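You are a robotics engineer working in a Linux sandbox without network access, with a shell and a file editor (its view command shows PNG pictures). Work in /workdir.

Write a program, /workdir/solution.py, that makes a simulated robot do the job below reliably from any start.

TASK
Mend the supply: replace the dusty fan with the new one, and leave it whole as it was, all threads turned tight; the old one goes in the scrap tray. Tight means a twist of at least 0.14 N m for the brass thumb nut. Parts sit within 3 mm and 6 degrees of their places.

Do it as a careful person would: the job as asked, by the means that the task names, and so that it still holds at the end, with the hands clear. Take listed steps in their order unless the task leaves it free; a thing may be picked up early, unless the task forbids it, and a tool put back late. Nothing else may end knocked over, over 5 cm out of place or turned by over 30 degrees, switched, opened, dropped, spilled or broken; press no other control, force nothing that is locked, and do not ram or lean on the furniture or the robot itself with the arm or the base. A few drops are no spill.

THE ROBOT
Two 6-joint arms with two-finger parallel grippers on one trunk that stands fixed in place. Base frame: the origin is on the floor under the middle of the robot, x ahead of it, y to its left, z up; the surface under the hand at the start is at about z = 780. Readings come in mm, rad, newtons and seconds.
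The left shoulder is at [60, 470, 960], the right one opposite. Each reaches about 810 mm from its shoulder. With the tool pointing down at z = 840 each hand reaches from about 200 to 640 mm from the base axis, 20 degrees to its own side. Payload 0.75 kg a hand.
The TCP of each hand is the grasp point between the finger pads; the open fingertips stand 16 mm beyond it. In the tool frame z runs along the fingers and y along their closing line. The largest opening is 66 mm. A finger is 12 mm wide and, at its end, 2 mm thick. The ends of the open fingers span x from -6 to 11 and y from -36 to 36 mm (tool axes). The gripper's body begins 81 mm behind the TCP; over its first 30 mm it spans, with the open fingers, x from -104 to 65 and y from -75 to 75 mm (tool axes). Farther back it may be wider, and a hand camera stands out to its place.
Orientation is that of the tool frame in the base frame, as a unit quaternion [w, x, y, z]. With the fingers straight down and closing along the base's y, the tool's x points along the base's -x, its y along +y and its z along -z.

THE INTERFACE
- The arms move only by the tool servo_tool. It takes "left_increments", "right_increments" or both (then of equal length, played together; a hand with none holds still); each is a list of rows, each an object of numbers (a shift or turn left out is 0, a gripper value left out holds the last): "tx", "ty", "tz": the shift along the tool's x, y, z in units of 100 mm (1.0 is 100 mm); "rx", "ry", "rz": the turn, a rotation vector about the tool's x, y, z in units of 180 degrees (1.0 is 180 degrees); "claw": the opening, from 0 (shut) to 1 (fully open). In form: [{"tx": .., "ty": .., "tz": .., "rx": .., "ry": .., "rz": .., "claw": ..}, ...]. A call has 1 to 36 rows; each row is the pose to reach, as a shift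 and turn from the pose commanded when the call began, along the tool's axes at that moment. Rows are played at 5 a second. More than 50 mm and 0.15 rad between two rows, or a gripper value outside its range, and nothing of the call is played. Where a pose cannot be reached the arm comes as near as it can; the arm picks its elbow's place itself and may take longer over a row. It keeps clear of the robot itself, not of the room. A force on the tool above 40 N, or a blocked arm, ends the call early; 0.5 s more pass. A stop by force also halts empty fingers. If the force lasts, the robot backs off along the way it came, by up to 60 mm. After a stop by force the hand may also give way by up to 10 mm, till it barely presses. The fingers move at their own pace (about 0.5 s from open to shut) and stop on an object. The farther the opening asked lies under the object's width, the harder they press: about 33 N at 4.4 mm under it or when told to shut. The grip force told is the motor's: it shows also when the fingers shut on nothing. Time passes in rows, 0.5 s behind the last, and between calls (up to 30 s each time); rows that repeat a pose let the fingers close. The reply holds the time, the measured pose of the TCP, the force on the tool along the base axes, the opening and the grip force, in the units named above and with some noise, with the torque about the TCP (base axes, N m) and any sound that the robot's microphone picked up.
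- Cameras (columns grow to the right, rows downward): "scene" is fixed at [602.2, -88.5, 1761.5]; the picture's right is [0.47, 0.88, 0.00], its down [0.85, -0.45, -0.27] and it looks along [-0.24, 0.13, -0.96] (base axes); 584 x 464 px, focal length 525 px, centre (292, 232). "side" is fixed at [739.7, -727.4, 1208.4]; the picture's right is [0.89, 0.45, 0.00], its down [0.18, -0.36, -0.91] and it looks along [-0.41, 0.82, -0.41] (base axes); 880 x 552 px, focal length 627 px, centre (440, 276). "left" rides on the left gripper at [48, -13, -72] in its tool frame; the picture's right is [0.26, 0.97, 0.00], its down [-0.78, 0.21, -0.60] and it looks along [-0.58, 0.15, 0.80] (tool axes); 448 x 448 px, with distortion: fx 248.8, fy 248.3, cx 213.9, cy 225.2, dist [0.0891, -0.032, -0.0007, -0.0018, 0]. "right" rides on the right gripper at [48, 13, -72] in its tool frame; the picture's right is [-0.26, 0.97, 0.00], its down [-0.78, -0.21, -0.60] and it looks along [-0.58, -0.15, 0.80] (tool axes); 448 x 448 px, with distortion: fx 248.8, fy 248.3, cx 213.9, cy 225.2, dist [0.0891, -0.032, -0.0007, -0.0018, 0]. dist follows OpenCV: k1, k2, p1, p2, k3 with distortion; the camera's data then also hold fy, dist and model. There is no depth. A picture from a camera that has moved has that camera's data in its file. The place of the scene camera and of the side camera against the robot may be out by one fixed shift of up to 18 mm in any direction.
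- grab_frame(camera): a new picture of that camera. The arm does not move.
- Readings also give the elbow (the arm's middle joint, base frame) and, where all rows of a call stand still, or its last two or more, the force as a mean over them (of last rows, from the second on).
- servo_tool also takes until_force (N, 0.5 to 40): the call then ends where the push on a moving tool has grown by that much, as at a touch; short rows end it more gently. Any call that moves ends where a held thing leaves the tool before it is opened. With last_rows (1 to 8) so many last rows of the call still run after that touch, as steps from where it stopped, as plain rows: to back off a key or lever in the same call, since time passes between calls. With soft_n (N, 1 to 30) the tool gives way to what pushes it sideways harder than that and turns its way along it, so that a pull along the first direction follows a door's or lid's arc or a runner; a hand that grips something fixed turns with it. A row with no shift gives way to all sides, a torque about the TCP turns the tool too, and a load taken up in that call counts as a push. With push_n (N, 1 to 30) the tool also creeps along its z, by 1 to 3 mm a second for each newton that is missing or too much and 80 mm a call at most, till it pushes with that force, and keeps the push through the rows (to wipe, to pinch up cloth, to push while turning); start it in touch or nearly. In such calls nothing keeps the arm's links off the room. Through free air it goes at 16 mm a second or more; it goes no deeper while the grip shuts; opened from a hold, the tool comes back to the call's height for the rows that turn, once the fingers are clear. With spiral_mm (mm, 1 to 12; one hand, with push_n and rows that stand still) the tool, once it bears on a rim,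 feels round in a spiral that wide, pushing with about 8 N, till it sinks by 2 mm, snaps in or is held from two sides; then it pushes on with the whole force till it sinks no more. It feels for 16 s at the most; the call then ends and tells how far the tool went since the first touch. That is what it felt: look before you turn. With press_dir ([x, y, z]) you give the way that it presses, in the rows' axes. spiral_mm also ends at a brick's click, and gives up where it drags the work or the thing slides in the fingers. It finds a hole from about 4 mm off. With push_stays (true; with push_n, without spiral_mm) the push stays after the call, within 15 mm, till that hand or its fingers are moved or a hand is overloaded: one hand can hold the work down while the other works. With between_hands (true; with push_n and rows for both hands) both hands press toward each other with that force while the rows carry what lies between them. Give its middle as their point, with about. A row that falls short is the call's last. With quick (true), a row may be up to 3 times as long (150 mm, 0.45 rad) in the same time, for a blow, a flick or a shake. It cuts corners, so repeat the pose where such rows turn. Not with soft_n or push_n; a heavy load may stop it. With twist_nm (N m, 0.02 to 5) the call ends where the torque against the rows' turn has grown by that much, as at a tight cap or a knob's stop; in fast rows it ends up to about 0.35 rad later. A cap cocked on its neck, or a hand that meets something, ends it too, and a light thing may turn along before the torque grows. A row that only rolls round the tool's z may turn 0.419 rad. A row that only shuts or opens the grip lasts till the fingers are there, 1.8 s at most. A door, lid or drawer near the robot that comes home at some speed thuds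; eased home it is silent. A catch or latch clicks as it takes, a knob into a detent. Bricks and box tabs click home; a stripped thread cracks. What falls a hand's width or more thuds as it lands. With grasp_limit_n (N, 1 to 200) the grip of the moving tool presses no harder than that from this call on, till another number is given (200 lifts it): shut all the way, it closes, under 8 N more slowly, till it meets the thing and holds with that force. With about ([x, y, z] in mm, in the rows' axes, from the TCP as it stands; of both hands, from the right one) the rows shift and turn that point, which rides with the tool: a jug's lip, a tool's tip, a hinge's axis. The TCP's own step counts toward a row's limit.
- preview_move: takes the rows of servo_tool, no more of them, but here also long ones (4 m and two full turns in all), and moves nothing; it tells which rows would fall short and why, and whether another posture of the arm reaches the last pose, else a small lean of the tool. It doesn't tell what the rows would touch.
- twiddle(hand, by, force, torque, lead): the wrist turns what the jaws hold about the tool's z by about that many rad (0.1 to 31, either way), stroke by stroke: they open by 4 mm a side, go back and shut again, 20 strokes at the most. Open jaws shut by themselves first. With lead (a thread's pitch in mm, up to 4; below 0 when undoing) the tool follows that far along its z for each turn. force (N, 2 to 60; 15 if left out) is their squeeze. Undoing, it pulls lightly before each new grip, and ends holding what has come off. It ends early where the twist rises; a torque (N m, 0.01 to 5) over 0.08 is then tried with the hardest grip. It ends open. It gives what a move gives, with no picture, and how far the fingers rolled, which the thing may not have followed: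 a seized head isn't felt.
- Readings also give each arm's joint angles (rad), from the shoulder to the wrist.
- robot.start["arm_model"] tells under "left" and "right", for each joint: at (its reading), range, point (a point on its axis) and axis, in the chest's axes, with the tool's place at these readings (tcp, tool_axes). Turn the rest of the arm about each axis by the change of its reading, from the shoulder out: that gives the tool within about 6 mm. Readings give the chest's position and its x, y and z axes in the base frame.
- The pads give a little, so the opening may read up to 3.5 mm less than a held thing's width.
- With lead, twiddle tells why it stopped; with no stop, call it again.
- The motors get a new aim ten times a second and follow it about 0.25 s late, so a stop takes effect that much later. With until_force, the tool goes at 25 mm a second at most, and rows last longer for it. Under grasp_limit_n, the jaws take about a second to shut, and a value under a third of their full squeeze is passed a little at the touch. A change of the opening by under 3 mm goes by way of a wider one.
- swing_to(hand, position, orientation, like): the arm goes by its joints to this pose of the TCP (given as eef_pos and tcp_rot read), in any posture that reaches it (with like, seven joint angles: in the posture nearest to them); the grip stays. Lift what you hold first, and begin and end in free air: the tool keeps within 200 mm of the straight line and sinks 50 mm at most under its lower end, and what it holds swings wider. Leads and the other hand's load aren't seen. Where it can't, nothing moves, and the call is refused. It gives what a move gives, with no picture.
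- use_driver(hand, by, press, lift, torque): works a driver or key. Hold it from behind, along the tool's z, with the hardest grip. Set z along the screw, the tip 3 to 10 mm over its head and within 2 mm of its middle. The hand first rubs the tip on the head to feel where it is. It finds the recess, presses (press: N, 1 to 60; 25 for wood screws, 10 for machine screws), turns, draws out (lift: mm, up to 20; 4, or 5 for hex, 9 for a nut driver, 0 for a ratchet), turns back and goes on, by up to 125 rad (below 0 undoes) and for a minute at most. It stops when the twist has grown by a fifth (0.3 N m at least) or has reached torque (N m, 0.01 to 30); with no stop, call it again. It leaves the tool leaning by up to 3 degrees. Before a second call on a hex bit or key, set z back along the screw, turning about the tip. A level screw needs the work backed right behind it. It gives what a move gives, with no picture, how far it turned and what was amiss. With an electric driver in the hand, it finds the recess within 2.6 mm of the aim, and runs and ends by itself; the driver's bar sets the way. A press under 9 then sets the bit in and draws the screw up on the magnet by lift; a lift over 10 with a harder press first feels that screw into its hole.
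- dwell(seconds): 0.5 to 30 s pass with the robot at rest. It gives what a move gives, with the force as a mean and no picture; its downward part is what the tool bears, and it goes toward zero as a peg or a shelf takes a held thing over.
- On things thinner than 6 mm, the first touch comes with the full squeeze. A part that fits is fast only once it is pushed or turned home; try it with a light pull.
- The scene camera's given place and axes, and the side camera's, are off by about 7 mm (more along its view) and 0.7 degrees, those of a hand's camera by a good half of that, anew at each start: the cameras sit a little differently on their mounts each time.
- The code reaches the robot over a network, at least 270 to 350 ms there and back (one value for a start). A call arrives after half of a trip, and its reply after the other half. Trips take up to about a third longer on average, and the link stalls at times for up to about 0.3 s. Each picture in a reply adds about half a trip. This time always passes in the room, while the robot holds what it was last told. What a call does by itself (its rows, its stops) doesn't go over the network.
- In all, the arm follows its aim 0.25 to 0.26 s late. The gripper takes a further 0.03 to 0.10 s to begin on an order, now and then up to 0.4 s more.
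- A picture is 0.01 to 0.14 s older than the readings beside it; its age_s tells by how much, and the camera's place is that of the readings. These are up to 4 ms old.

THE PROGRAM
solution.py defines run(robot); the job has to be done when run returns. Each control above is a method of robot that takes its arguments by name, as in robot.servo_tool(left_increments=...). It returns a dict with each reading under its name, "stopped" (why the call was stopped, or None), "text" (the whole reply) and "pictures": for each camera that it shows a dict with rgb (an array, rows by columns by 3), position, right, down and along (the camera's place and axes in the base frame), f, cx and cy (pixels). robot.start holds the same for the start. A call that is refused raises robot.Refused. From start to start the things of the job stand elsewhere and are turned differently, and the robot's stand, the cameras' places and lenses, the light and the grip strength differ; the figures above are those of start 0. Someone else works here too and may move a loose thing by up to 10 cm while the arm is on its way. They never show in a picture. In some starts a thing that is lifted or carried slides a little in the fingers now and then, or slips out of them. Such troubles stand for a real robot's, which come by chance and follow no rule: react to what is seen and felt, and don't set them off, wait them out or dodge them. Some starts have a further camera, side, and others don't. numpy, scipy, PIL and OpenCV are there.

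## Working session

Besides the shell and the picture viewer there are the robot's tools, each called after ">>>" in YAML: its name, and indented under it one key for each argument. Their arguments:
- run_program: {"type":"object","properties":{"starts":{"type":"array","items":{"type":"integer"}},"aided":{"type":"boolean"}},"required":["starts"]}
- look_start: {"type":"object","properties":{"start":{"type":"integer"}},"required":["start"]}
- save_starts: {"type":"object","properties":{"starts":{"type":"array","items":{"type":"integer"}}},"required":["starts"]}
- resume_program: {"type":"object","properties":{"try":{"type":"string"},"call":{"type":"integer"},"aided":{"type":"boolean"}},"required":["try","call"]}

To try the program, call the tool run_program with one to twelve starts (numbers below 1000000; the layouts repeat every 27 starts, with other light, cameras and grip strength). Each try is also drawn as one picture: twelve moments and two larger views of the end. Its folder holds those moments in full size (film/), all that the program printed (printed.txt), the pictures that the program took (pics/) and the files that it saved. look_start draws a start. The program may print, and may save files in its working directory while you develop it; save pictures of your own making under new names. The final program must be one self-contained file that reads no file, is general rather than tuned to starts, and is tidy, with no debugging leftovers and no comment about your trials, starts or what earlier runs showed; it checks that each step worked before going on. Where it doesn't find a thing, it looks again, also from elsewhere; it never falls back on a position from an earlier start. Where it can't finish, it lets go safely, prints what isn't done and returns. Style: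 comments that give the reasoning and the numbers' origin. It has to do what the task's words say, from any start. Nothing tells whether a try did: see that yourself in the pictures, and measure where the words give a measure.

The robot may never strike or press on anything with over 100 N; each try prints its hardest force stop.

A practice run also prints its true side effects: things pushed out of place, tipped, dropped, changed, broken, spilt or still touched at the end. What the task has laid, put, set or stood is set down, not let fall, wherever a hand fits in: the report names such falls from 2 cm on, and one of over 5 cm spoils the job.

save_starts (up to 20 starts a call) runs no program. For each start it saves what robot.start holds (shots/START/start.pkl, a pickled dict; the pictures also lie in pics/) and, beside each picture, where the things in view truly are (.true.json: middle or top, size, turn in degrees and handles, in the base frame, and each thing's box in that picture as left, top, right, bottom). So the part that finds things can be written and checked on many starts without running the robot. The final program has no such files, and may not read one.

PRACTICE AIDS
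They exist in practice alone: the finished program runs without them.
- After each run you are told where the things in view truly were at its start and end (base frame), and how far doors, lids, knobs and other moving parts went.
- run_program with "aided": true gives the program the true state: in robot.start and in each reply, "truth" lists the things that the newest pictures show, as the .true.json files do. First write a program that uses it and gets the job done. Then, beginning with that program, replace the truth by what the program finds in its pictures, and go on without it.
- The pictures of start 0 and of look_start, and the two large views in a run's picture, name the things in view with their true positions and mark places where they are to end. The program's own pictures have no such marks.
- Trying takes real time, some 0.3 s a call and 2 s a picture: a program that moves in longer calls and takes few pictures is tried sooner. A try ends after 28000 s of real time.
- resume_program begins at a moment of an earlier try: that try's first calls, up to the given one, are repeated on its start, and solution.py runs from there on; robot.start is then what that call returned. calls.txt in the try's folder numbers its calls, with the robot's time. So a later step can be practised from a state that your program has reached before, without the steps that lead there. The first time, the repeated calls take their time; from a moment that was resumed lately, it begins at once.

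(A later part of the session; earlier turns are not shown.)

>>> run_program:
  starts: [0]
  aided: true

```text
start 0: the program ran to its end; ended at 45 s after 32 calls; force stops 0; side effects: none; picture: runs/003_start0/film.png
truly, at the start (base frame, mm): power supply middle [368.0, -54.0, 822.0], turned -134.0 degrees; new fan middle [567.0, 233.0, 790.0], turned -159.0 degrees; fan guard middle [351.0, -72.0, 853.0], turned -134.0 degrees; brass thumb nut middle [350.0, -43.0, 864.0], turned -134.0 degrees; brass thumb nut middle [351.0, -100.0, 864.0], turned -134.0 degrees; dusty fan middle [351.0, -72.0, 840.0], turned -134.0 degrees; scrap top [492.0, -252.0, 784.0], turned -71.0 degrees; scrap tray middle [492.0, -252.0, 794.0], turned -71.0 degrees
truly, at the end (base frame, mm): power supply middle [368.0, -54.0, 822.0], turned -134.0 degrees; new fan middle [567.0, 233.0, 790.0], turned -159.0 degrees; fan guard middle [351.0, -72.0, 853.0], turned -134.0 degrees; brass thumb nut middle [350.0, -43.0, 864.0], turned -134.0 degrees; brass thumb nut middle [351.0, -100.0, 864.0], turned -134.0 degrees; dusty fan middle [351.0, -72.0, 840.0], turned -134.0 degrees; scrap top [492.0, -252.0, 784.0], turned -71.0 degrees; scrap tray middle [492.0, -252.0, 794.0], turned -71.0 degrees; node 4 power button middle [739.0, 436.0, 820.0], slid to -0.0 (shut 0.0, open 1.0); torn card scrap middle [808.0, 246.0, 783.0], its own corners [[802.0, 284.0, 783.0], [771.0, 240.0, 791.0], [819.0, 211.0, 786.0], [848.0, 254.0, 784.0]], 100% lying open; memory card middle [758.0, 441.0, 809.0], turned 177.0 degrees; black computer lid middle [760.0, 483.0, 831.0], turned 87.0 degrees; dark foam shaving middle [841.0, 321.0, 782.0], turned -90.0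 degrees; adapter lead plug middle [801.0, 446.0, 813.0], turned 87.0 degrees; studded computer middle [760.0, 483.0, 817.0], turned 87.0 degrees; router power plug middle [722.0, 559.0, 813.0], turned -92.0 degrees
truly, parts that move: node 4 power button slides from 0 (shut) to 1 (open) mm: -0 at the start, -0 to -0 on the way, -0 at the end
52, 0.677]
right_elbow: [110.0, -429.9, 1259.0]
left joints allow a turn about the tool's z of: [3.491, -2.443]
chest position: [-0.1, 0.0, 960.2]
chest axes: [[1.0, 0.0, 0.0], [0.0, 1.0, 0.0], [0.0, 0.0, 1.0]]
dict_keys(['stopped', 'text', 'time_s', 'left_eef_pos', 'left_tcp_rot', 'left_contact_force', 'left_mean force', 'left_ft_torque', 'left_finger_gap', 'left_grip_force', 'left_joint angles', 'left_elbow', 'right_eef_pos', 'right_tcp_rot', 'right_contact_force', 'right_mean force', 'right_ft_torque', 'right_finger_gap', 'right_grip_force', 'right_joint angles', 'right_elbow', "left joints allow a turn about the tool's z of", 'chest position', 'chest axes', 'truth', 'pictures'])
taken
dict_keys(['stopped', 'text', 'taken', 'truth', 'pictures'])
cmd [np.float64(351.0), np.float64(-72.0), 1000] got [347.7, -72.1, 1000.8] [-0.3  -0.13  0.46] [-9.7, -12.6, -4.6] None []
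cmd [np.float64(351.0), np.float64(-72.0), 950] got [352.5, -70.8, 954.3] [ 0.08 -0.4   0.21] [0.1, 1.2, 4.6] None []
cmd [np.float64(351.0), np.float64(-72.0), 920] got [352.1, -70.7, 923.8] [ 0.08 -0.4   0.21] [0.7, 1.3, 4.2] None []
cmd [np.float64(351.0), np.float64(-72.0), 900] got [352.7, -69.7, 905.2] [ 0.08 -0.4   0.31] [0.6, 1.5, 4.2] None []
cmd [np.float64(351.0), np.float64(-72.0), 900] got [352.3, -70.1, 903.0] [-0.09 -0.21  0.31] [-2.4, -3.5, 1.3] None []
cmd [np.float64(351.0), np.float64(-72.0), 900] got [352.3, -69.9, 902.1] [ 0.06 -0.15  0.31] [2.4, 3.7, 2.5] None []
cmd [np.float64(351.0), np.float64(-72.0), 900] got [353.1, -70.1, 901.5] [-0.02 -0.36  0.31] [2.9, 3.1, 2.3] None []
cmd [np.float64(351.0), np.float64(-72.0), 900] got [352.8, -70.2, 901.2] [-0.02 -0.36  0.31] [2.0, 2.7, 2.4] None []
cmd [np.float64(351.0), np.float64(-72.0), 900] got [352.5, -70.1, 900.5] [ 0.02 -0.26  0.31] [2.1, 2.7, 1.6] None []
cmd [np.float64(351.0), np.float64(-72.0), 1000] got [351.8, -73.0, 988.0] [-1.4   0.81  0.06] [0.7, 1.5, -5.5] None []
cmd [340, -300, 1000] got [339.6, -302.7, 998.6] [0.   0.46 0.11] [9.4, 5.4, 2.0] None []
cmd [567, 233, 1000] got [561.4, 233.5, 1000.2] [-0.22  0.54 -0.49] [-7.1, 2.7, -0.2] None []
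cmd [567, 233, 900] got [560.7, 233.4, 893.5] [ 0.13  1.19 -0.27] [2.7, -0.9, -0.4] None []
cmd [567, 233, 850] got [562.0, 232.4, 855.2] [-0.45 -0.08 -0.27] [3.7, -0.8, 5.1] None []
cmd [567, 233, 820] got [561.9, 232.2, 828.2] [-0.54 -0.22 -0.15] [2.4, -0.8, 4.3] None []
cmd [567, 233, 1000] got [562.8, 233.1, 1003.5] [-0.75 -0.37 -0.27] [1.4, -0.9, 1.5] None []
```

```bash
cd /workdir; ls runs/003_start0 runs/003_start0/pics | head -70; head -c 3500 runs/003_start0/printed.txt; cat runs/003_start0/calls.txt | head -8
```

```text
runs/003_start0:
calls.txt
film
film.png
log.pkl
pics
printed.txt
solution.py

runs/003_start0/pics:
000_left.json
000_left.png
000_right.json
000_right.png
000_scene.json
000_scene.png
000_side.json
000_side.png
002_scene.json
002_scene.png
004_right.json
004_right.png
007_right.json
007_right.png
009_right.json
009_right.png
011_right.json
011_right.png
014_right.json
014_right.png
016_right.json
016_right.png
018_right.json
018_right.png
021_right.json
021_right.png
023_right.json
023_right.png
024_side.json
024_side.png
030_left.json
030_left.png
032_left.json
032_left.png
034_left.json
034_left.png
037_left.json
037_left.png
['Refused', 'start']
[{'name': 'power supply', 'centre': [368.0, -54.0, 822.0], 'size': [150.0, 86.0, 85.0], 'yaw': -134.0, 'tilt': 0, 'foot_top_z': [780.0, 865.0]}, {'name': 'new fan', 'centre': [567.0, 233.0, 790.0], 'size': [50.0, 50.0, 20.0], 'yaw': -159.0, 'tilt': 0, 'foot_top_z': [780.0, 800.0]}, {'name': 'fan guard', 'centre': [351.0, -72.0, 853.0], 'size': [50.0, 50.0, 7.0], 'yaw': -134.0, 'tilt': 0, 'foot_top_z': [850.0, 857.0]}, {'name': 'brass thumb nut', 'centre': [350.0, -43.0, 864.0], 'size': [20.0, 20.0, 14.0], 'yaw': -134.0, 'tilt': 0, 'foot_top_z': [857.0, 871.0]}, {'name': 'brass thumb nut', 'centre':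 [351.0, -100.0, 864.0], 'size': [20.0, 20.0, 14.0], 'yaw': -134.0, 'tilt': 0, 'foot_top_z': [857.0, 871.0]}, {'name': 'dusty fan', 'centre': [351.0, -72.0, 840.0], 'size': [50.0, 50.0, 20.0], 'yaw': -134.0, 'tilt': 0, 'foot_top_z': [830.0, 850.0]}, {'name': 'scrap', 'top': [492.0, -252.0, 784.0], 'size': [124.0, 104.0], 'yaw': -71.0}, {'name': 'scrap tray', 'centre': [492.0, -252.0, 794.0], 'size': [130.0, 110.0, 28.0], 'yaw': -71.0, 'tilt': 0, 'foot_top_z': [780.0, 808.0]}]
cmd [340, 300, 1010] got [340.7, 296.5, 1008.4] [-0.11  0.46 -0.11] [8.5, -5.1, 3.0] None []
time_s: 2.9
left_eef_pos: [340.7, 296.5, 1008.4]
left_tcp_rot: [-0.004, 0.001, 1.0, -0.001]
left_contact_force: [8.5, -5.1, 3.0]
left_mean force: [8.61, -5.32, 2.68]
left_ft_torque: [0.22, 0.16, -0.04]
left_finger_gap: 66.0
left_grip_force: 0.0
left_joint angles: [0.55, -0.077, 0.0, 1.833, 0.007, 1.391, 0.546]
left_elbow: [91.1, 451.0, 1264.2]
right_eef_pos: [339.6, -241.7, 1048.9]
right_tcp_rot: [-0.006, -0.002, 1.0, -0.004]
right_contact_force: [2.0, 0.8, 0.6]
right_mean force: [1.6, 0.74, 0.81]
right_ft_torque: [-0.08, 0.1, 0.0]
right_finger_gap: 66.0
right_grip_force: 0.1
right_joint angles: [0.684, 0.016, 0.0, 1.59, 0.002, 1.552, 0.677]
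right_elbow: [110.0, -429.9, 1259.0]
left joints allow a turn about the tool's z of: [3.491, -2.443]
chest position: [-0.1, 0.0, 960.2]
chest axes: [[1.0, 0.0, 0.0], [0.0, 1.0, 0.0], [0.0, 0.0, 1.0]]
dict_keys(['stopped', 'text', 'time_s', 'left_eef_pos', 'left_tcp_rot', 'left_contact_force', 'left_mean force', 'left_ft_torque', 'left_finger_gap', 'left_grip_force', 'left_joint angles', 'left_elbow', 'right_eef_pos', 'right_tcp_rot', 'right_contact_force', 'right_mean force', 'right_ft_torque', 'right_finger_gap', 'right_grip_force', 'right_joint angles', 'right_elbow', "left joints allow a turn about the tool's z of", 'chest position', 'chest axes', 'truth', 'pictures'])
taken
dict_keys(['stopped', 'text', 'taken', 'truth', 'pictures'])
cmd [np.float64(351.0), np.float64(-72.0), 1000] got [347.7, -72.1, 1000.8] [-0.3  -0.13  0.46] [-9.7, -12.6, -4.6] None []
cmd [np.float64(351.0), np.float64(-72.0), 950] got [352.5, -70.8, 954.3] [ 0.08 -0.4   0.21] [0.1, 1.2, 4.6] None []
cmd [np.float64(351.0), np.float64(-72.0), 920] got [352.1, -70.7, 923.8] [ 0.08 -0.4   0.21] [0.7, 1.3, 4.2] None []
cmd [np.float64(351.0), np.float64(-72.0), 900] got [352.7, -69.7, 905.2] [ 0.08 -0.4   0.31] [0.6, 1.5, 4.2] None []
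cmd [np.float64(351.0), np.float64(-72.0), 900] got [352.3, -70.1, 903.0] [-0.09 -0.21  0.31] [-2.4, -3.5, 1.3] None []
cmd [np.float64(351.0), np.float64(-72.0), 900] got [352.3, -69.9, 902.1] [ 0.06 -0.15  0.31] [2.4, 3.7, 2.5] None []
cmd [np.float64(351.0), np.float64(-72.0), 900] got [353.1, -70.1, 901.5] [-0.02 -0.36  0.31] [2.9, 3.1, 2.3] None []
cmd [np.float64(351.0), np.float64(-72.0), 900] got [352.8, -70.2, 91 2.9 s servo_tool
2 3.4 s grab_frame
3 6.4 s servo_tool
4 6.8 s grab_frame
5 8.6 s servo_tool
6 9.0 s grab_frame
7 10.8 s servo_tool
8 11.2 s grab_frame
```

```bash
cd /workdir; cat > mont.py <<'E'
import sys,cv2,numpy as np,os
def mont(files,out,cols=3,scale=1.0,crop=None):
    ims=[]
    for f in files:
        im=cv2.imread(f) if isinstance(f,str) else f
        if crop: im=im[crop[1]:crop[3],crop[0]:crop[2]]
        im=cv2.resize(im,None,fx=scale,fy=scale,interpolation=cv2.INTER_CUBIC)
        if isinstance(f,str): cv2.putText(im,os.path.basename(f)[:-4],(3,14),0,0.5,(0,255,0),1)
        ims.append(im)
    h=max(i.shape[0] for i in ims); w=max(i.shape[1] for i in ims)
    ims=[cv2.copyMakeBorder(i,0,h-i.shape[0],0,w-i.shape[1],cv2.BORDER_CONSTANT) for i in ims]
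    while len(ims)%cols: ims.append(np.zeros_like(ims[0]))
    cv2.imwrite(out,np.vstack([np.hstack(ims[i:i+cols]) for i in range(0,len(ims),cols)]))
if __name__=='__main__':
    a=sys.argv[1:]
    crop=None
    if a[0].startswith('crop='): crop=[int(x) for x in a[0][5:].split(',')]; a=a[1:]
    mont(a[2:],'v/m.png',int(a[0]),float(a[1]),crop)
E
P=runs/003_start0/pics; python3 mont.py 3 1.4 $P/004_right.png $P/007_right.png $P/009_right.png $P/011_right.png $P/018_right.png $P/021_right.png
```

```text
(no output)
```

View /workdir/v/m.png

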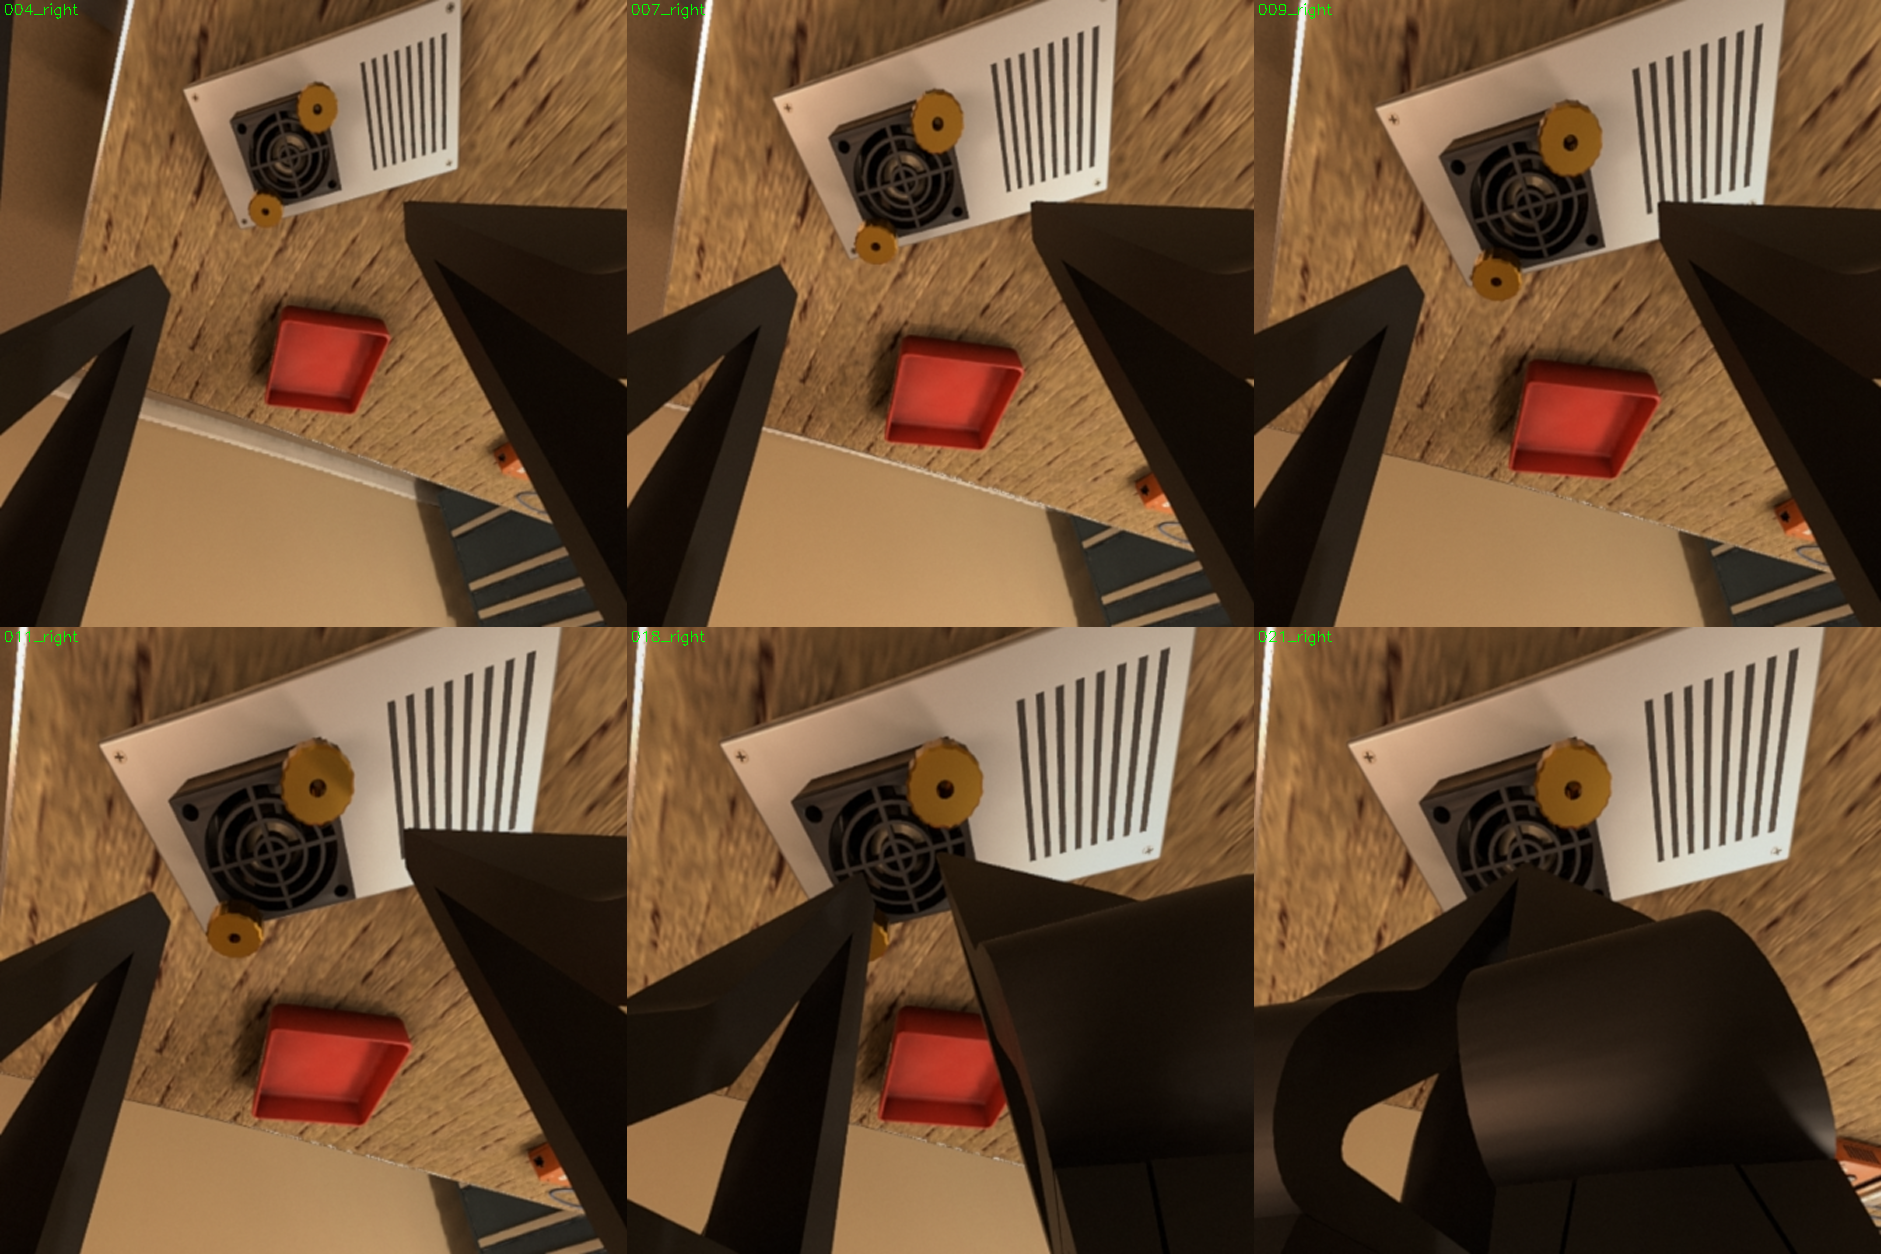

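```bash
cd /workdir; P=runs/003_start0/pics; python3 mont.py 3 1.4 $P/030_left.png $P/032_left.png $P/034_left.png $P/037_left.png $P/014_right.png $P/016_right.png; cp v/m.png v/m1.png; python3 mont.py crop=330,150,530,370 1 4 $P/024_side.png
```

```text
(no output)
```

View /workdir/v/m1.png

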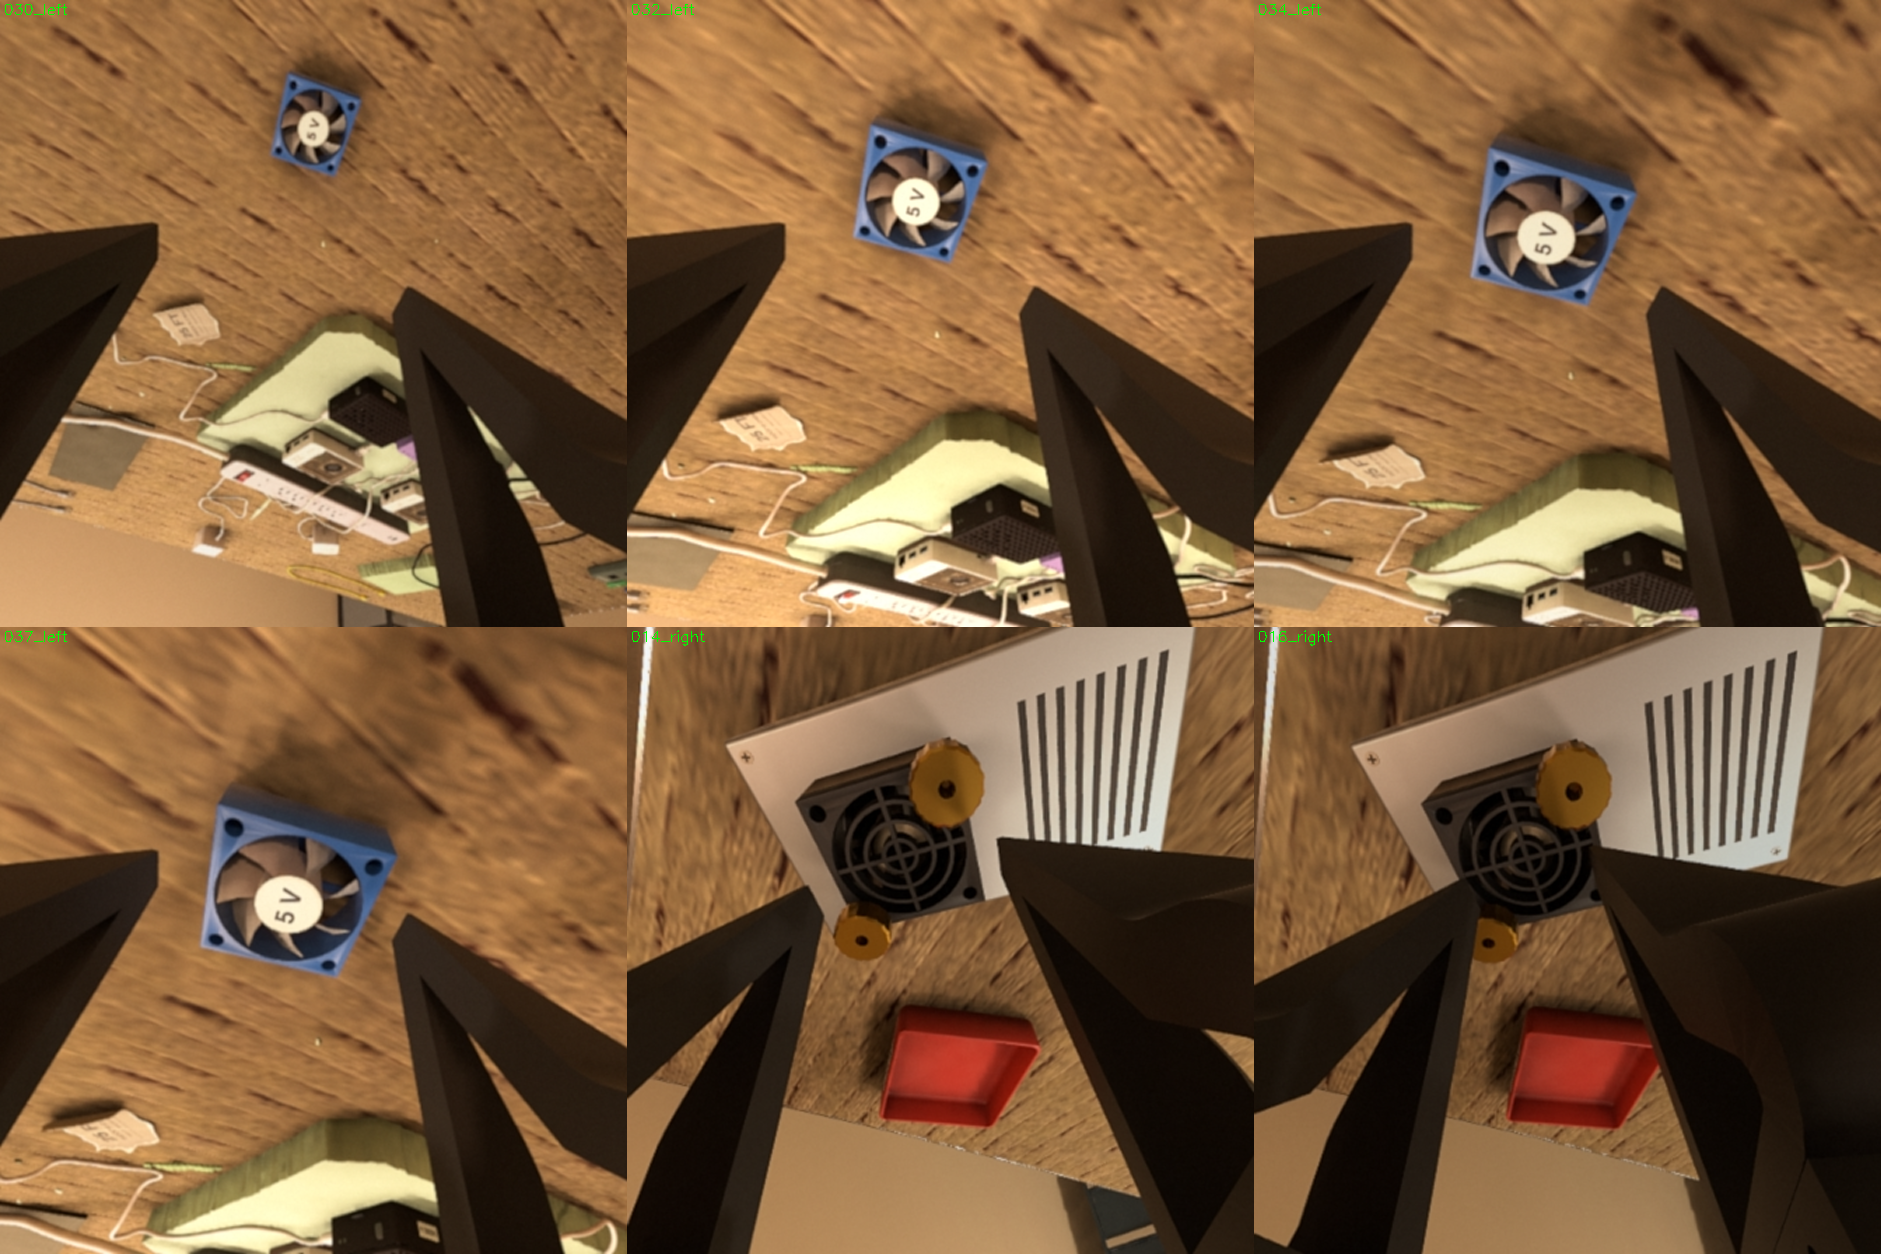

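View /workdir/v/m.png

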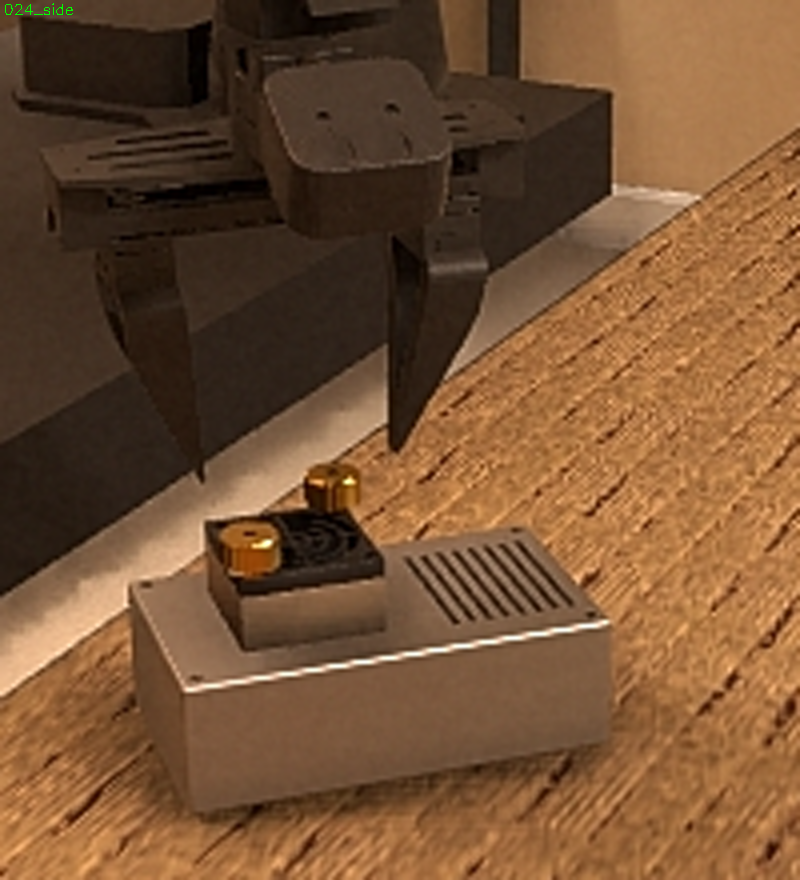

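```bash
cd /workdir; cat > truth.py <<'E'
import json, numpy as np
def truth(i):
    T={}
    for c in ['scene','side','left','right']:
        try: t=json.load(open(f'/workdir/shots/{i}/pics/000_{c}.true.json'))['things']
        except: continue
        for x in t:
            key=(tuple(x.get('centre',x.get('top'))),x['yaw'])
            if key not in T.setdefault(x['name'],[]): T[x['name']].append(key)
    return T
E
python3 -c "
from truth import *
S={'L':np.array([60,470,960]),'R':np.array([60,-470,960])}
def d(p,z): return {h:int(np.linalg.norm(np.array([p[0],p[1],z+200])-s)) for h,s in S.items()}
for i in range(27):
    T=truth(i)
    n=[d(x[0],876) for x in T['brass thumb nut']]
    print(i,'nuts',n,'new',d(T['new fan'][0][0],800),'tray',d(T['scrap tray'][0][0],805) if 'scrap tray' in T else None)
"; cat shots/19/pics/000_scene.true.json | head -c 2000
```

```text
0 nuts [{'L': 600, 'R': 529}, {'L': 650, 'R': 484}] new {'L': 561, 'R': 867} tray {'L': 842, 'R': 485}
1 nuts [{'L': 634, 'R': 604}, {'L': 679, 'R': 562}] new {'L': 496, 'R': 701} tray {'L': 759, 'R': 398}
2 nuts [{'L': 498, 'R': 722}, {'L': 549, 'R': 694}] new {'L': 657, 'R': 786} tray {'L': 672, 'R': 636}
3 nuts [{'L': 573, 'R': 708}, {'L': 613, 'R': 666}] new {'L': 686, 'R': 860} tray {'L': 796, 'R': 582}
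4 nuts [{'L': 585, 'R': 566}, {'L': 639, 'R': 535}] new {'L': 617, 'R': 870} tray {'L': 732, 'R': 658}
5 nuts [{'L': 625, 'R': 605}, {'L': 679, 'R': 584}] new {'L': 505, 'R': 737} tray {'L': 809, 'R': 499}
6 nuts [{'L': 506, 'R': 642}, {'L': 556, 'R': 648}] new {'L': 523, 'R': 815} tray {'L': 778, 'R': 585}
7 nuts [{'L': 540, 'R': 661}, {'L': 596, 'R': 646}] new {'L': 655, 'R': 692} tray {'L': 767, 'R': 559}
8 nuts [{'L': 677, 'R': 576}, {'L': 731, 'R': 558}] new {'L': 574, 'R': 792} tray {'L': 851, 'R': 495}
9 nuts [{'L': 494, 'R': 700}, {'L': 549, 'R': 676}] new {'L': 689, 'R': 651} tray {'L': 724, 'R': 462}
10 nuts [{'L': 552, 'R': 555}, {'L': 605, 'R': 519}] new {'L': 533, 'R': 735} tray {'L': 759, 'R': 404}
11 nuts [{'L': 645, 'R': 519}, {'L': 688, 'R': 541}] new {'L': 621, 'R': 709} tray {'L': 784, 'R': 389}
12 nuts [{'L': 533, 'R': 677}, {'L': 576, 'R': 632}] new {'L': 634, 'R': 480} tray {'L': 814, 'R': 424}
13 nuts [{'L': 580, 'R': 509}, {'L': 634, 'R': 473}] new {'L': 551, 'R': 787} tray {'L': 712, 'R': 604}
14 nuts [{'L': 612, 'R': 576}, {'L': 659, 'R': 595}] new {'L': 469, 'R': 768} tray {'L': 783, 'R': 405}
15 nuts [{'L': 644, 'R': 521}, {'L': 646, 'R': 575}] new {'L': 455, 'R': 633} tray {'L': 786, 'R': 366}
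16 nuts [{'L': 546, 'R': 679}, {'L': 559, 'R': 624}] new {'L': 711, 'R': 659} tray {'L': 788, 'R': 520}
17 nuts [{'L': 724, 'R': 565}, {'L': 770, 'R': 530}] new {'L': 604, 'R': 685} tray {'L': 869, 'R': 402}
18 nuts [{'L': 729, 'R': 444}, {'L': 734, 'R': 496}] new {'L': 677, 'R': 634} tray {'L': 882, 'R': 358}
19 nuts [{'L': 705, 'R': 518}, {'L': 744, 'R': 551}] new {'L': 517, 'R': 762} tray None
20 nuts [{'L': 544, 'R': 551}, {'L': 597, 'R': 510}] new {'L': 693, 'R': 605} tray {'L': 612, 'R': 695}
21 nuts [{'L': 528, 'R': 652}, {'L': 570, 'R': 603}] new {'L': 476, 'R': 886} tray {'L': 733, 'R': 473}
22 nuts [{'L': 584, 'R': 523}, {'L': 628, 'R': 534}] new {'L': 603, 'R': 796} tray {'L': 649, 'R': 636}
23 nuts [{'L': 584, 'R': 591}, {'L': 616, 'R': 538}] new {'L': 359, 'R': 831} tray {'L': 760, 'R': 470}
24 nuts [{'L': 766, 'R': 487}, {'L': 822, 'R': 479}] new {'L': 688, 'R': 690} tray None
25 nuts [{'L': 561, 'R': 715}, {'L': 588, 'R': 663}] new {'L': 635, 'R': 856} tray {'L': 635, 'R': 484}
26 nuts [{'L': 535, 'R': 685}, {'L': 588, 'R': 661}] new {'L': 469, 'R': 810} tray {'L': 731, 'R': 546}
{"time_s": 0.0, "things": [{"name": "power supply", "centre": [440.0, -107.0, 822.0], "size": [150.0, 86.0, 85.0], "yaw": -56.0, "tilt": 0, "foot_top_z": [780.0, 865.0], "box": [206, 207, 295, 293]}, {"name": "new fan", "centre": [477.0, 167.0, 790.0], "size": [50.0, 50.0, 20.0], "yaw": -139.0, "tilt": 0, "foot_top_z": [780.0, 800.0], "box": [375, 231, 412, 268]}, {"name": "fan guard", "centre": [454.0, -128.0, 853.0], "size": [50.0, 50.0, 7.0], "yaw": -56.0, "tilt": 0, "foot_top_z": [850.0, 857.0], "box": [219, 243, 258, 271]}, {"name": "brass thumb nut", "centre": [426.0, -122.0, 864.0], "size": [20.0, 20.0, 14.0], "yaw": -56.0, "tilt": 0, "foot_top_z": [857.0, 871.0], "box": [233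, 235, 245, 246]}, {"name": "brass thumb nut", "centre": [481.0, -133.0, 864.0], "size": [20.0, 20.0, 14.0], "yaw": -56.0, "tilt": 0, "foot_top_z": [857.0, 871.0], "box": [231, 266, 243, 277]}, {"name": "dusty fan", "centre": [454.0, -128.0, 840.0], "size": [50.0, 50.0, 20.0], "yaw": -56.0, "tilt": 0, "foot_top_z": [830.0, 850.0], "box": [222, 245, 259, 273]}, {"name": "scrap", "top": [646.0, -79.0, 784.0], "size": [124.0, 104.0], "yaw": 49.0}]}
```

```bash
cd /workdir
cat > t1.py <<'E'
import pickle,cv2,numpy as np
from scipy.spatial.transform import Rotation as Rot
L=pickle.load(open('runs/003_start0/log.pkl','rb'))
pics=[(r['pictures']) for r in L if r['pictures']]
p=pics[1]['right']
K=np.array([[p['f'],0,p['cx']],[0,p['fy'],p['cy']],[0,0,1]])
uv=np.array([[184,89],[240,229],[458,169],[450,8]])/1.4
obj=np.array([[75,43,0],[75,-43,0],[-75,-43,0],[-70,38,0]],float)
for sgn in (1,-1):
    o=obj*[1,sgn,1]
    ok,rv,tv=cv2.solvePnP(o,uv.astype(float),K,p['dist'],flags=cv2.SOLVEPNP_IPPE)
    R=cv2.Rodrigues(rv)[0]; c=-R.T@tv.ravel()
    print(c)
    if c[2]>0: break
s=8
X,Y=np.meshgrid(np.arange(-85,85,1/s),np.arange(52,-52,-1/s))
q=cv2.projectPoints(np.stack([X,Y,0*X],-1).reshape(-1,3),rv,tv,K,p['dist'])[0].reshape(*X.shape,2).astype('f4')
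im=cv2.remap(p['rgb'][:,:,::-1].copy(),q,None,cv2.INTER_CUBIC)
for x in range(-80,81,10):
    cv2.line(im,(int((x+85)*s),0),(int((x+85)*s),20),(0,255,0)); cv2.putText(im,str(x),(int((x+85)*s),35),0,.5,(0,255,0))
for y in range(-50,51,10):
    cv2.line(im,(0,int((52-y)*s)),(20,int((52-y)*s)),(0,255,0)); cv2.putText(im,str(y),(22,int((52-y)*s)),0,.5,(0,255,0))
cv2.imwrite('v/m.png',im)
Rw=Rot.from_euler('z',-134,degrees=True).as_matrix()
print('true cam',Rw@c+[368,-54,830],'read',p['position'])
Rc=np.stack([p['right'],p['down'],p['along']],1)
print(np.degrees(Rot.from_matrix(Rw@R.T@Rc.T).as_rotvec()))
E
python3 t1.py
```

```text
[   5.33618294   58.61238633 -237.55430055]
[  5.33618294 -58.61238633 237.55430055]
true cam [ 322.13095357  -17.12294399 1067.55430055] read [ 321.4  -29.4 1073.3]
[-2.31816186 -2.12282073 -1.01179766]
```

View /workdir/v/m.png

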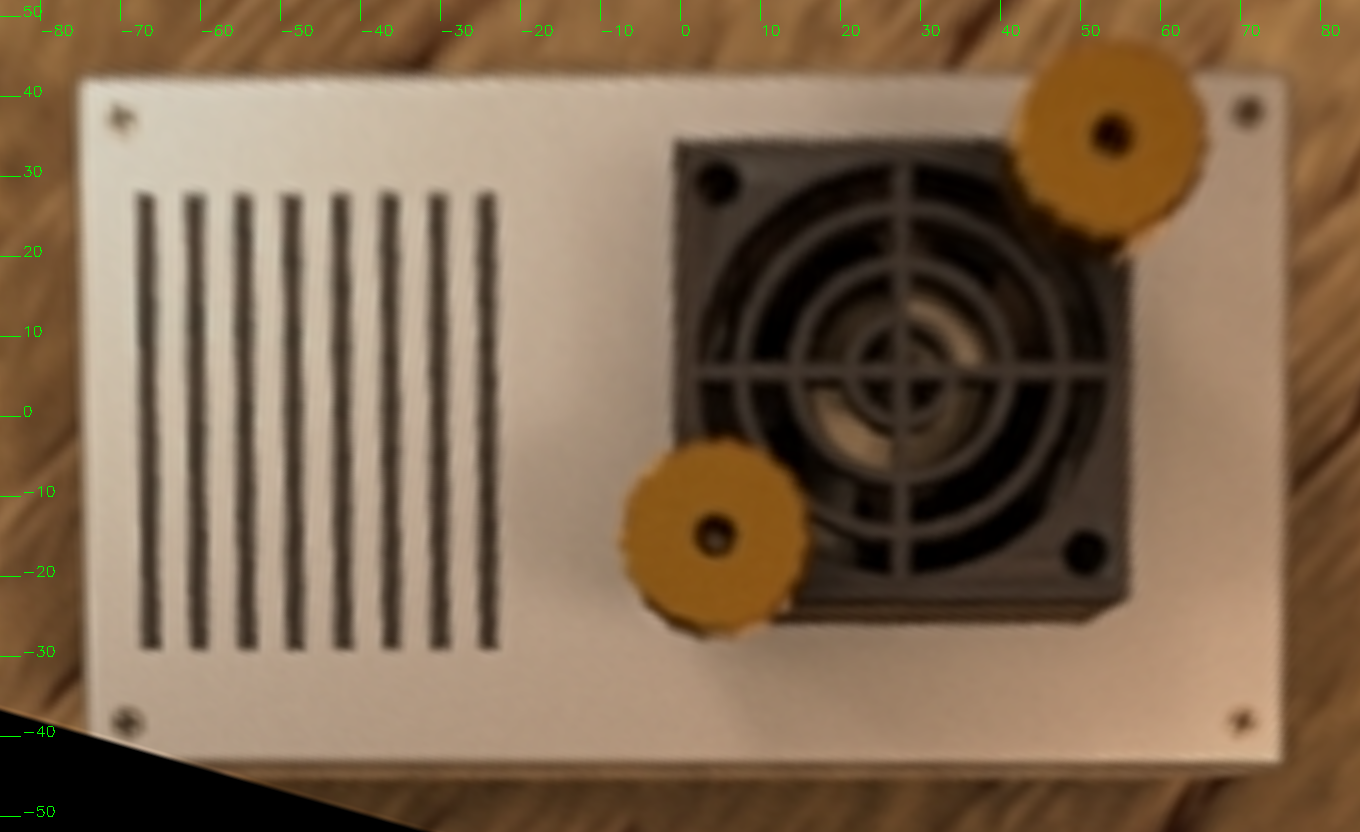

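```bash
cd /workdir; mkdir -p src; cat > t2.py <<'E'
import pickle,cv2,numpy as np
from scipy.spatial.transform import Rotation as Rot
np.set_printoptions(precision=2,suppress=True,linewidth=200)
def qR(q): return Rot.from_quat([q[1],q[2],q[3],q[0]]).as_matrix()
ims=[]
for i in range(0,40,4):
    s=pickle.load(open(f'shots/{i}/start.pkl','rb'))
    for h in ('left','right'):
        p=s['pictures'][h]; R=qR(s[h+'_tcp_rot'])
        print(i,h,R.T@(p['position']-s[h+'_eef_pos']),R.T@p['right'],R.T@p['along'],p['f'],p['fy'],p['cx'],p['cy'],p['dist'],p['rgb'].shape, s['pictures']['scene']['rgb'].shape, s['pictures']['scene'].get('dist'))
    ims.append(s['pictures']['right']['rgb'][:,:,::-1].copy())
import mont; mont.mont(ims,'v/m.png',5,0.85)
s=pickle.load(open(f'shots/0/start.pkl','rb'))
def fk(m,q):
    T=np.eye(4)
    for j in range(7):
        a=np.array(m['axis'][j]); 
        if not a.any(): continue
        R=Rot.from_rotvec(a/np.linalg.norm(a)*(q[j]-m['at'][j])).as_matrix(); M=np.eye(4); M[:3,:3]=R; M[:3,3]=m['point'][j]-R@m['point'][j]
        T=T@M
    E=np.eye(4); E[:3,:3]=np.array(m['tool_axes']).T; E[:3,3]=m['tcp']
    return T@E
L=pickle.load(open('runs/003_start0/log.pkl','rb'))
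for r in L[::3]:
    if 'time_s' not in r: continue
    for h in ('left','right'):
        T=fk(s['arm_model'][h],r[h+'_joint angles'])
        print(h,T[:3,3]+r['chest position']-r[h+'_eef_pos'],np.degrees(Rot.from_matrix(T[:3,:3]@qR(r[h+'_tcp_rot']).T).as_rotvec()),end=' | ')
    print()
E
python3 t2.py
```

```text
0 left [ 47.44 -12.68 -71.81] [ 0.26  0.97 -0.  ] [-0.58  0.15  0.8 ] 248.8 248.3 213.9 225.2 [ 0.09 -0.03 -0.   -0.    0.  ] (448, 448, 3) (464, 584, 3) None
0 right [ 48.13  12.11 -72.93] [-0.25  0.97  0.  ] [-0.58 -0.15  0.8 ] 248.8 248.3 213.9 225.2 [ 0.09 -0.03 -0.   -0.    0.  ] (448, 448, 3) (464, 584, 3) None
4 left [ 49.42 -12.8  -71.19] [0.26 0.97 0.  ] [-0.58  0.15  0.8 ] 248.8 248.3 213.9 225.2 [ 0.09 -0.03 -0.   -0.    0.  ] (448, 448, 3) (464, 584, 3) None
4 right [ 47.93  13.1  -73.44] [-0.26  0.97  0.  ] [-0.58 -0.16  0.8 ] 248.8 248.3 213.9 225.2 [ 0.09 -0.03 -0.   -0.    0.  ] (448, 448, 3) (464, 584, 3) None
8 left [ 49.09 -13.33 -71.77] [ 0.26  0.97 -0.  ] [-0.58  0.15  0.8 ] 248.8 248.3 213.9 225.2 [ 0.09 -0.03 -0.   -0.    0.  ] (448, 448, 3) (464, 584, 3) None
8 right [ 47.98  13.16 -72.96] [-0.26  0.97 -0.  ] [-0.58 -0.15  0.8 ] 248.8 248.3 213.9 225.2 [ 0.09 -0.03 -0.   -0.    0.  ] (448, 448, 3) (464, 584, 3) None
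12 left [ 47.53 -13.42 -71.44] [ 0.26  0.97 -0.  ] [-0.58  0.15  0.8 ] 248.8 248.3 213.9 225.2 [ 0.09 -0.03 -0.   -0.    0.  ] (448, 448, 3) (464, 584, 3) None
12 right [ 48.94  12.51 -73.26] [-0.26  0.97  0.  ] [-0.58 -0.15  0.8 ] 248.8 248.3 213.9 225.2 [ 0.09 -0.03 -0.   -0.    0.  ] (448, 448, 3) (464, 584, 3) None
16 left [ 48.37 -11.99 -71.39] [ 0.26  0.97 -0.  ] [-0.58  0.15  0.8 ] 248.8 248.3 213.9 225.2 [ 0.09 -0.03 -0.   -0.    0.  ] (448, 448, 3) (464, 584, 3) None
16 right [ 47.97  12.57 -72.99] [-0.26  0.97 -0.  ] [-0.58 -0.15  0.8 ] 248.8 248.3 213.9 225.2 [ 0.09 -0.03 -0.   -0.    0.  ] (448, 448, 3) (464, 584, 3) None
20 left [ 48.72 -12.49 -71.59] [0.26 0.97 0.  ] [-0.58  0.15  0.8 ] 248.8 248.3 213.9 225.2 [ 0.09 -0.03 -0.   -0.    0.  ] (448, 448, 3) (464, 584, 3) None
20 right [ 48.13  12.81 -73.07] [-0.26  0.97  0.  ] [-0.58 -0.15  0.8 ] 248.8 248.3 213.9 225.2 [ 0.09 -0.03 -0.   -0.    0.  ] (448, 448, 3) (464, 584, 3) None
24 left [ 48.49 -13.74 -71.64] [ 0.26  0.97 -0.  ] [-0.57  0.15  0.8 ] 248.8 248.3 213.9 225.2 [ 0.09 -0.03 -0.   -0.    0.  ] (448, 448, 3) (464, 584, 3) None
24 right [ 48.95  13.36 -72.9 ] [-0.26  0.97  0.  ] [-0.58 -0.15  0.8 ] 248.8 248.3 213.9 225.2 [ 0.09 -0.03 -0.   -0.    0.  ] (448, 448, 3) (464, 584, 3) None
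28 left [ 47.9  -12.38 -71.6 ] [0.26 0.97 0.  ] [-0.58  0.15  0.8 ] 248.8 248.3 213.9 225.2 [ 0.09 -0.03 -0.   -0.    0.  ] (448, 448, 3) (464, 584, 3) None
28 right [ 48.08  12.81 -72.83] [-0.26  0.97  0.  ] [-0.58 -0.16  0.8 ] 248.8 248.3 213.9 225.2 [ 0.09 -0.03 -0.   -0.    0.  ] (448, 448, 3) (464, 584, 3) None
32 left [ 48.   -12.48 -71.5 ] [0.26 0.97 0.  ] [-0.58  0.15  0.8 ] 248.8 248.3 213.9 225.2 [ 0.09 -0.03 -0.   -0.    0.  ] (448, 448, 3) (464, 584, 3) None
32 right [ 48.23  12.36 -72.85] [-0.25  0.97  0.  ] [-0.58 -0.15  0.8 ] 248.8 248.3 213.9 225.2 [ 0.09 -0.03 -0.   -0.    0.  ] (448, 448, 3) (464, 584, 3) None
36 left [ 48.82 -12.54 -71.27] [0.26 0.97 0.  ] [-0.58  0.15  0.8 ] 248.8 248.3 213.9 225.2 [ 0.09 -0.03 -0.   -0.    0.  ] (448, 448, 3) (464, 584, 3) None
36 right [ 47.83  12.82 -73.23] [-0.26  0.97 -0.  ] [-0.58 -0.15  0.8 ] 248.8 248.3 213.9 225.2 [ 0.09 -0.03 -0.   -0.    0.  ] (448, 448, 3) (464, 584, 3) None
left [-0.02 -0.23  0.51] [-0.06 -0.03  0.01] | right [-0.22  0.02  0.04] [-0.05  0.08  0.13] | 
left [ 0.23 -0.16  0.59] [-0.07 -0.02 -0.03] | right [-0.32  0.08 -0.  ] [0.03 0.05 0.14] | 
left [0.05 0.03 0.03] [-0.04  0.14 -0.03] | right [-0.25  0.   -0.45] [-0.1  -0.02  0.02] | 
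left [-0.27  0.24 -0.1 ] [ 0.08  0.03 -0.03] | right [-0.44 -0.11  0.28] [-0.08  0.04  0.04] | 
left [-0.27  0.24 -0.2 ] [ 0.08  0.03 -0.03] | right [-0.41  0.15 -0.19] [-0.05 -0.02  0.13] | 
left [ 0.01 -0.7   0.83] [-0.17 -0.14 -0.  ] | right [-0.5   0.51  0.65] [0.05 0.08 0.13] | 
```

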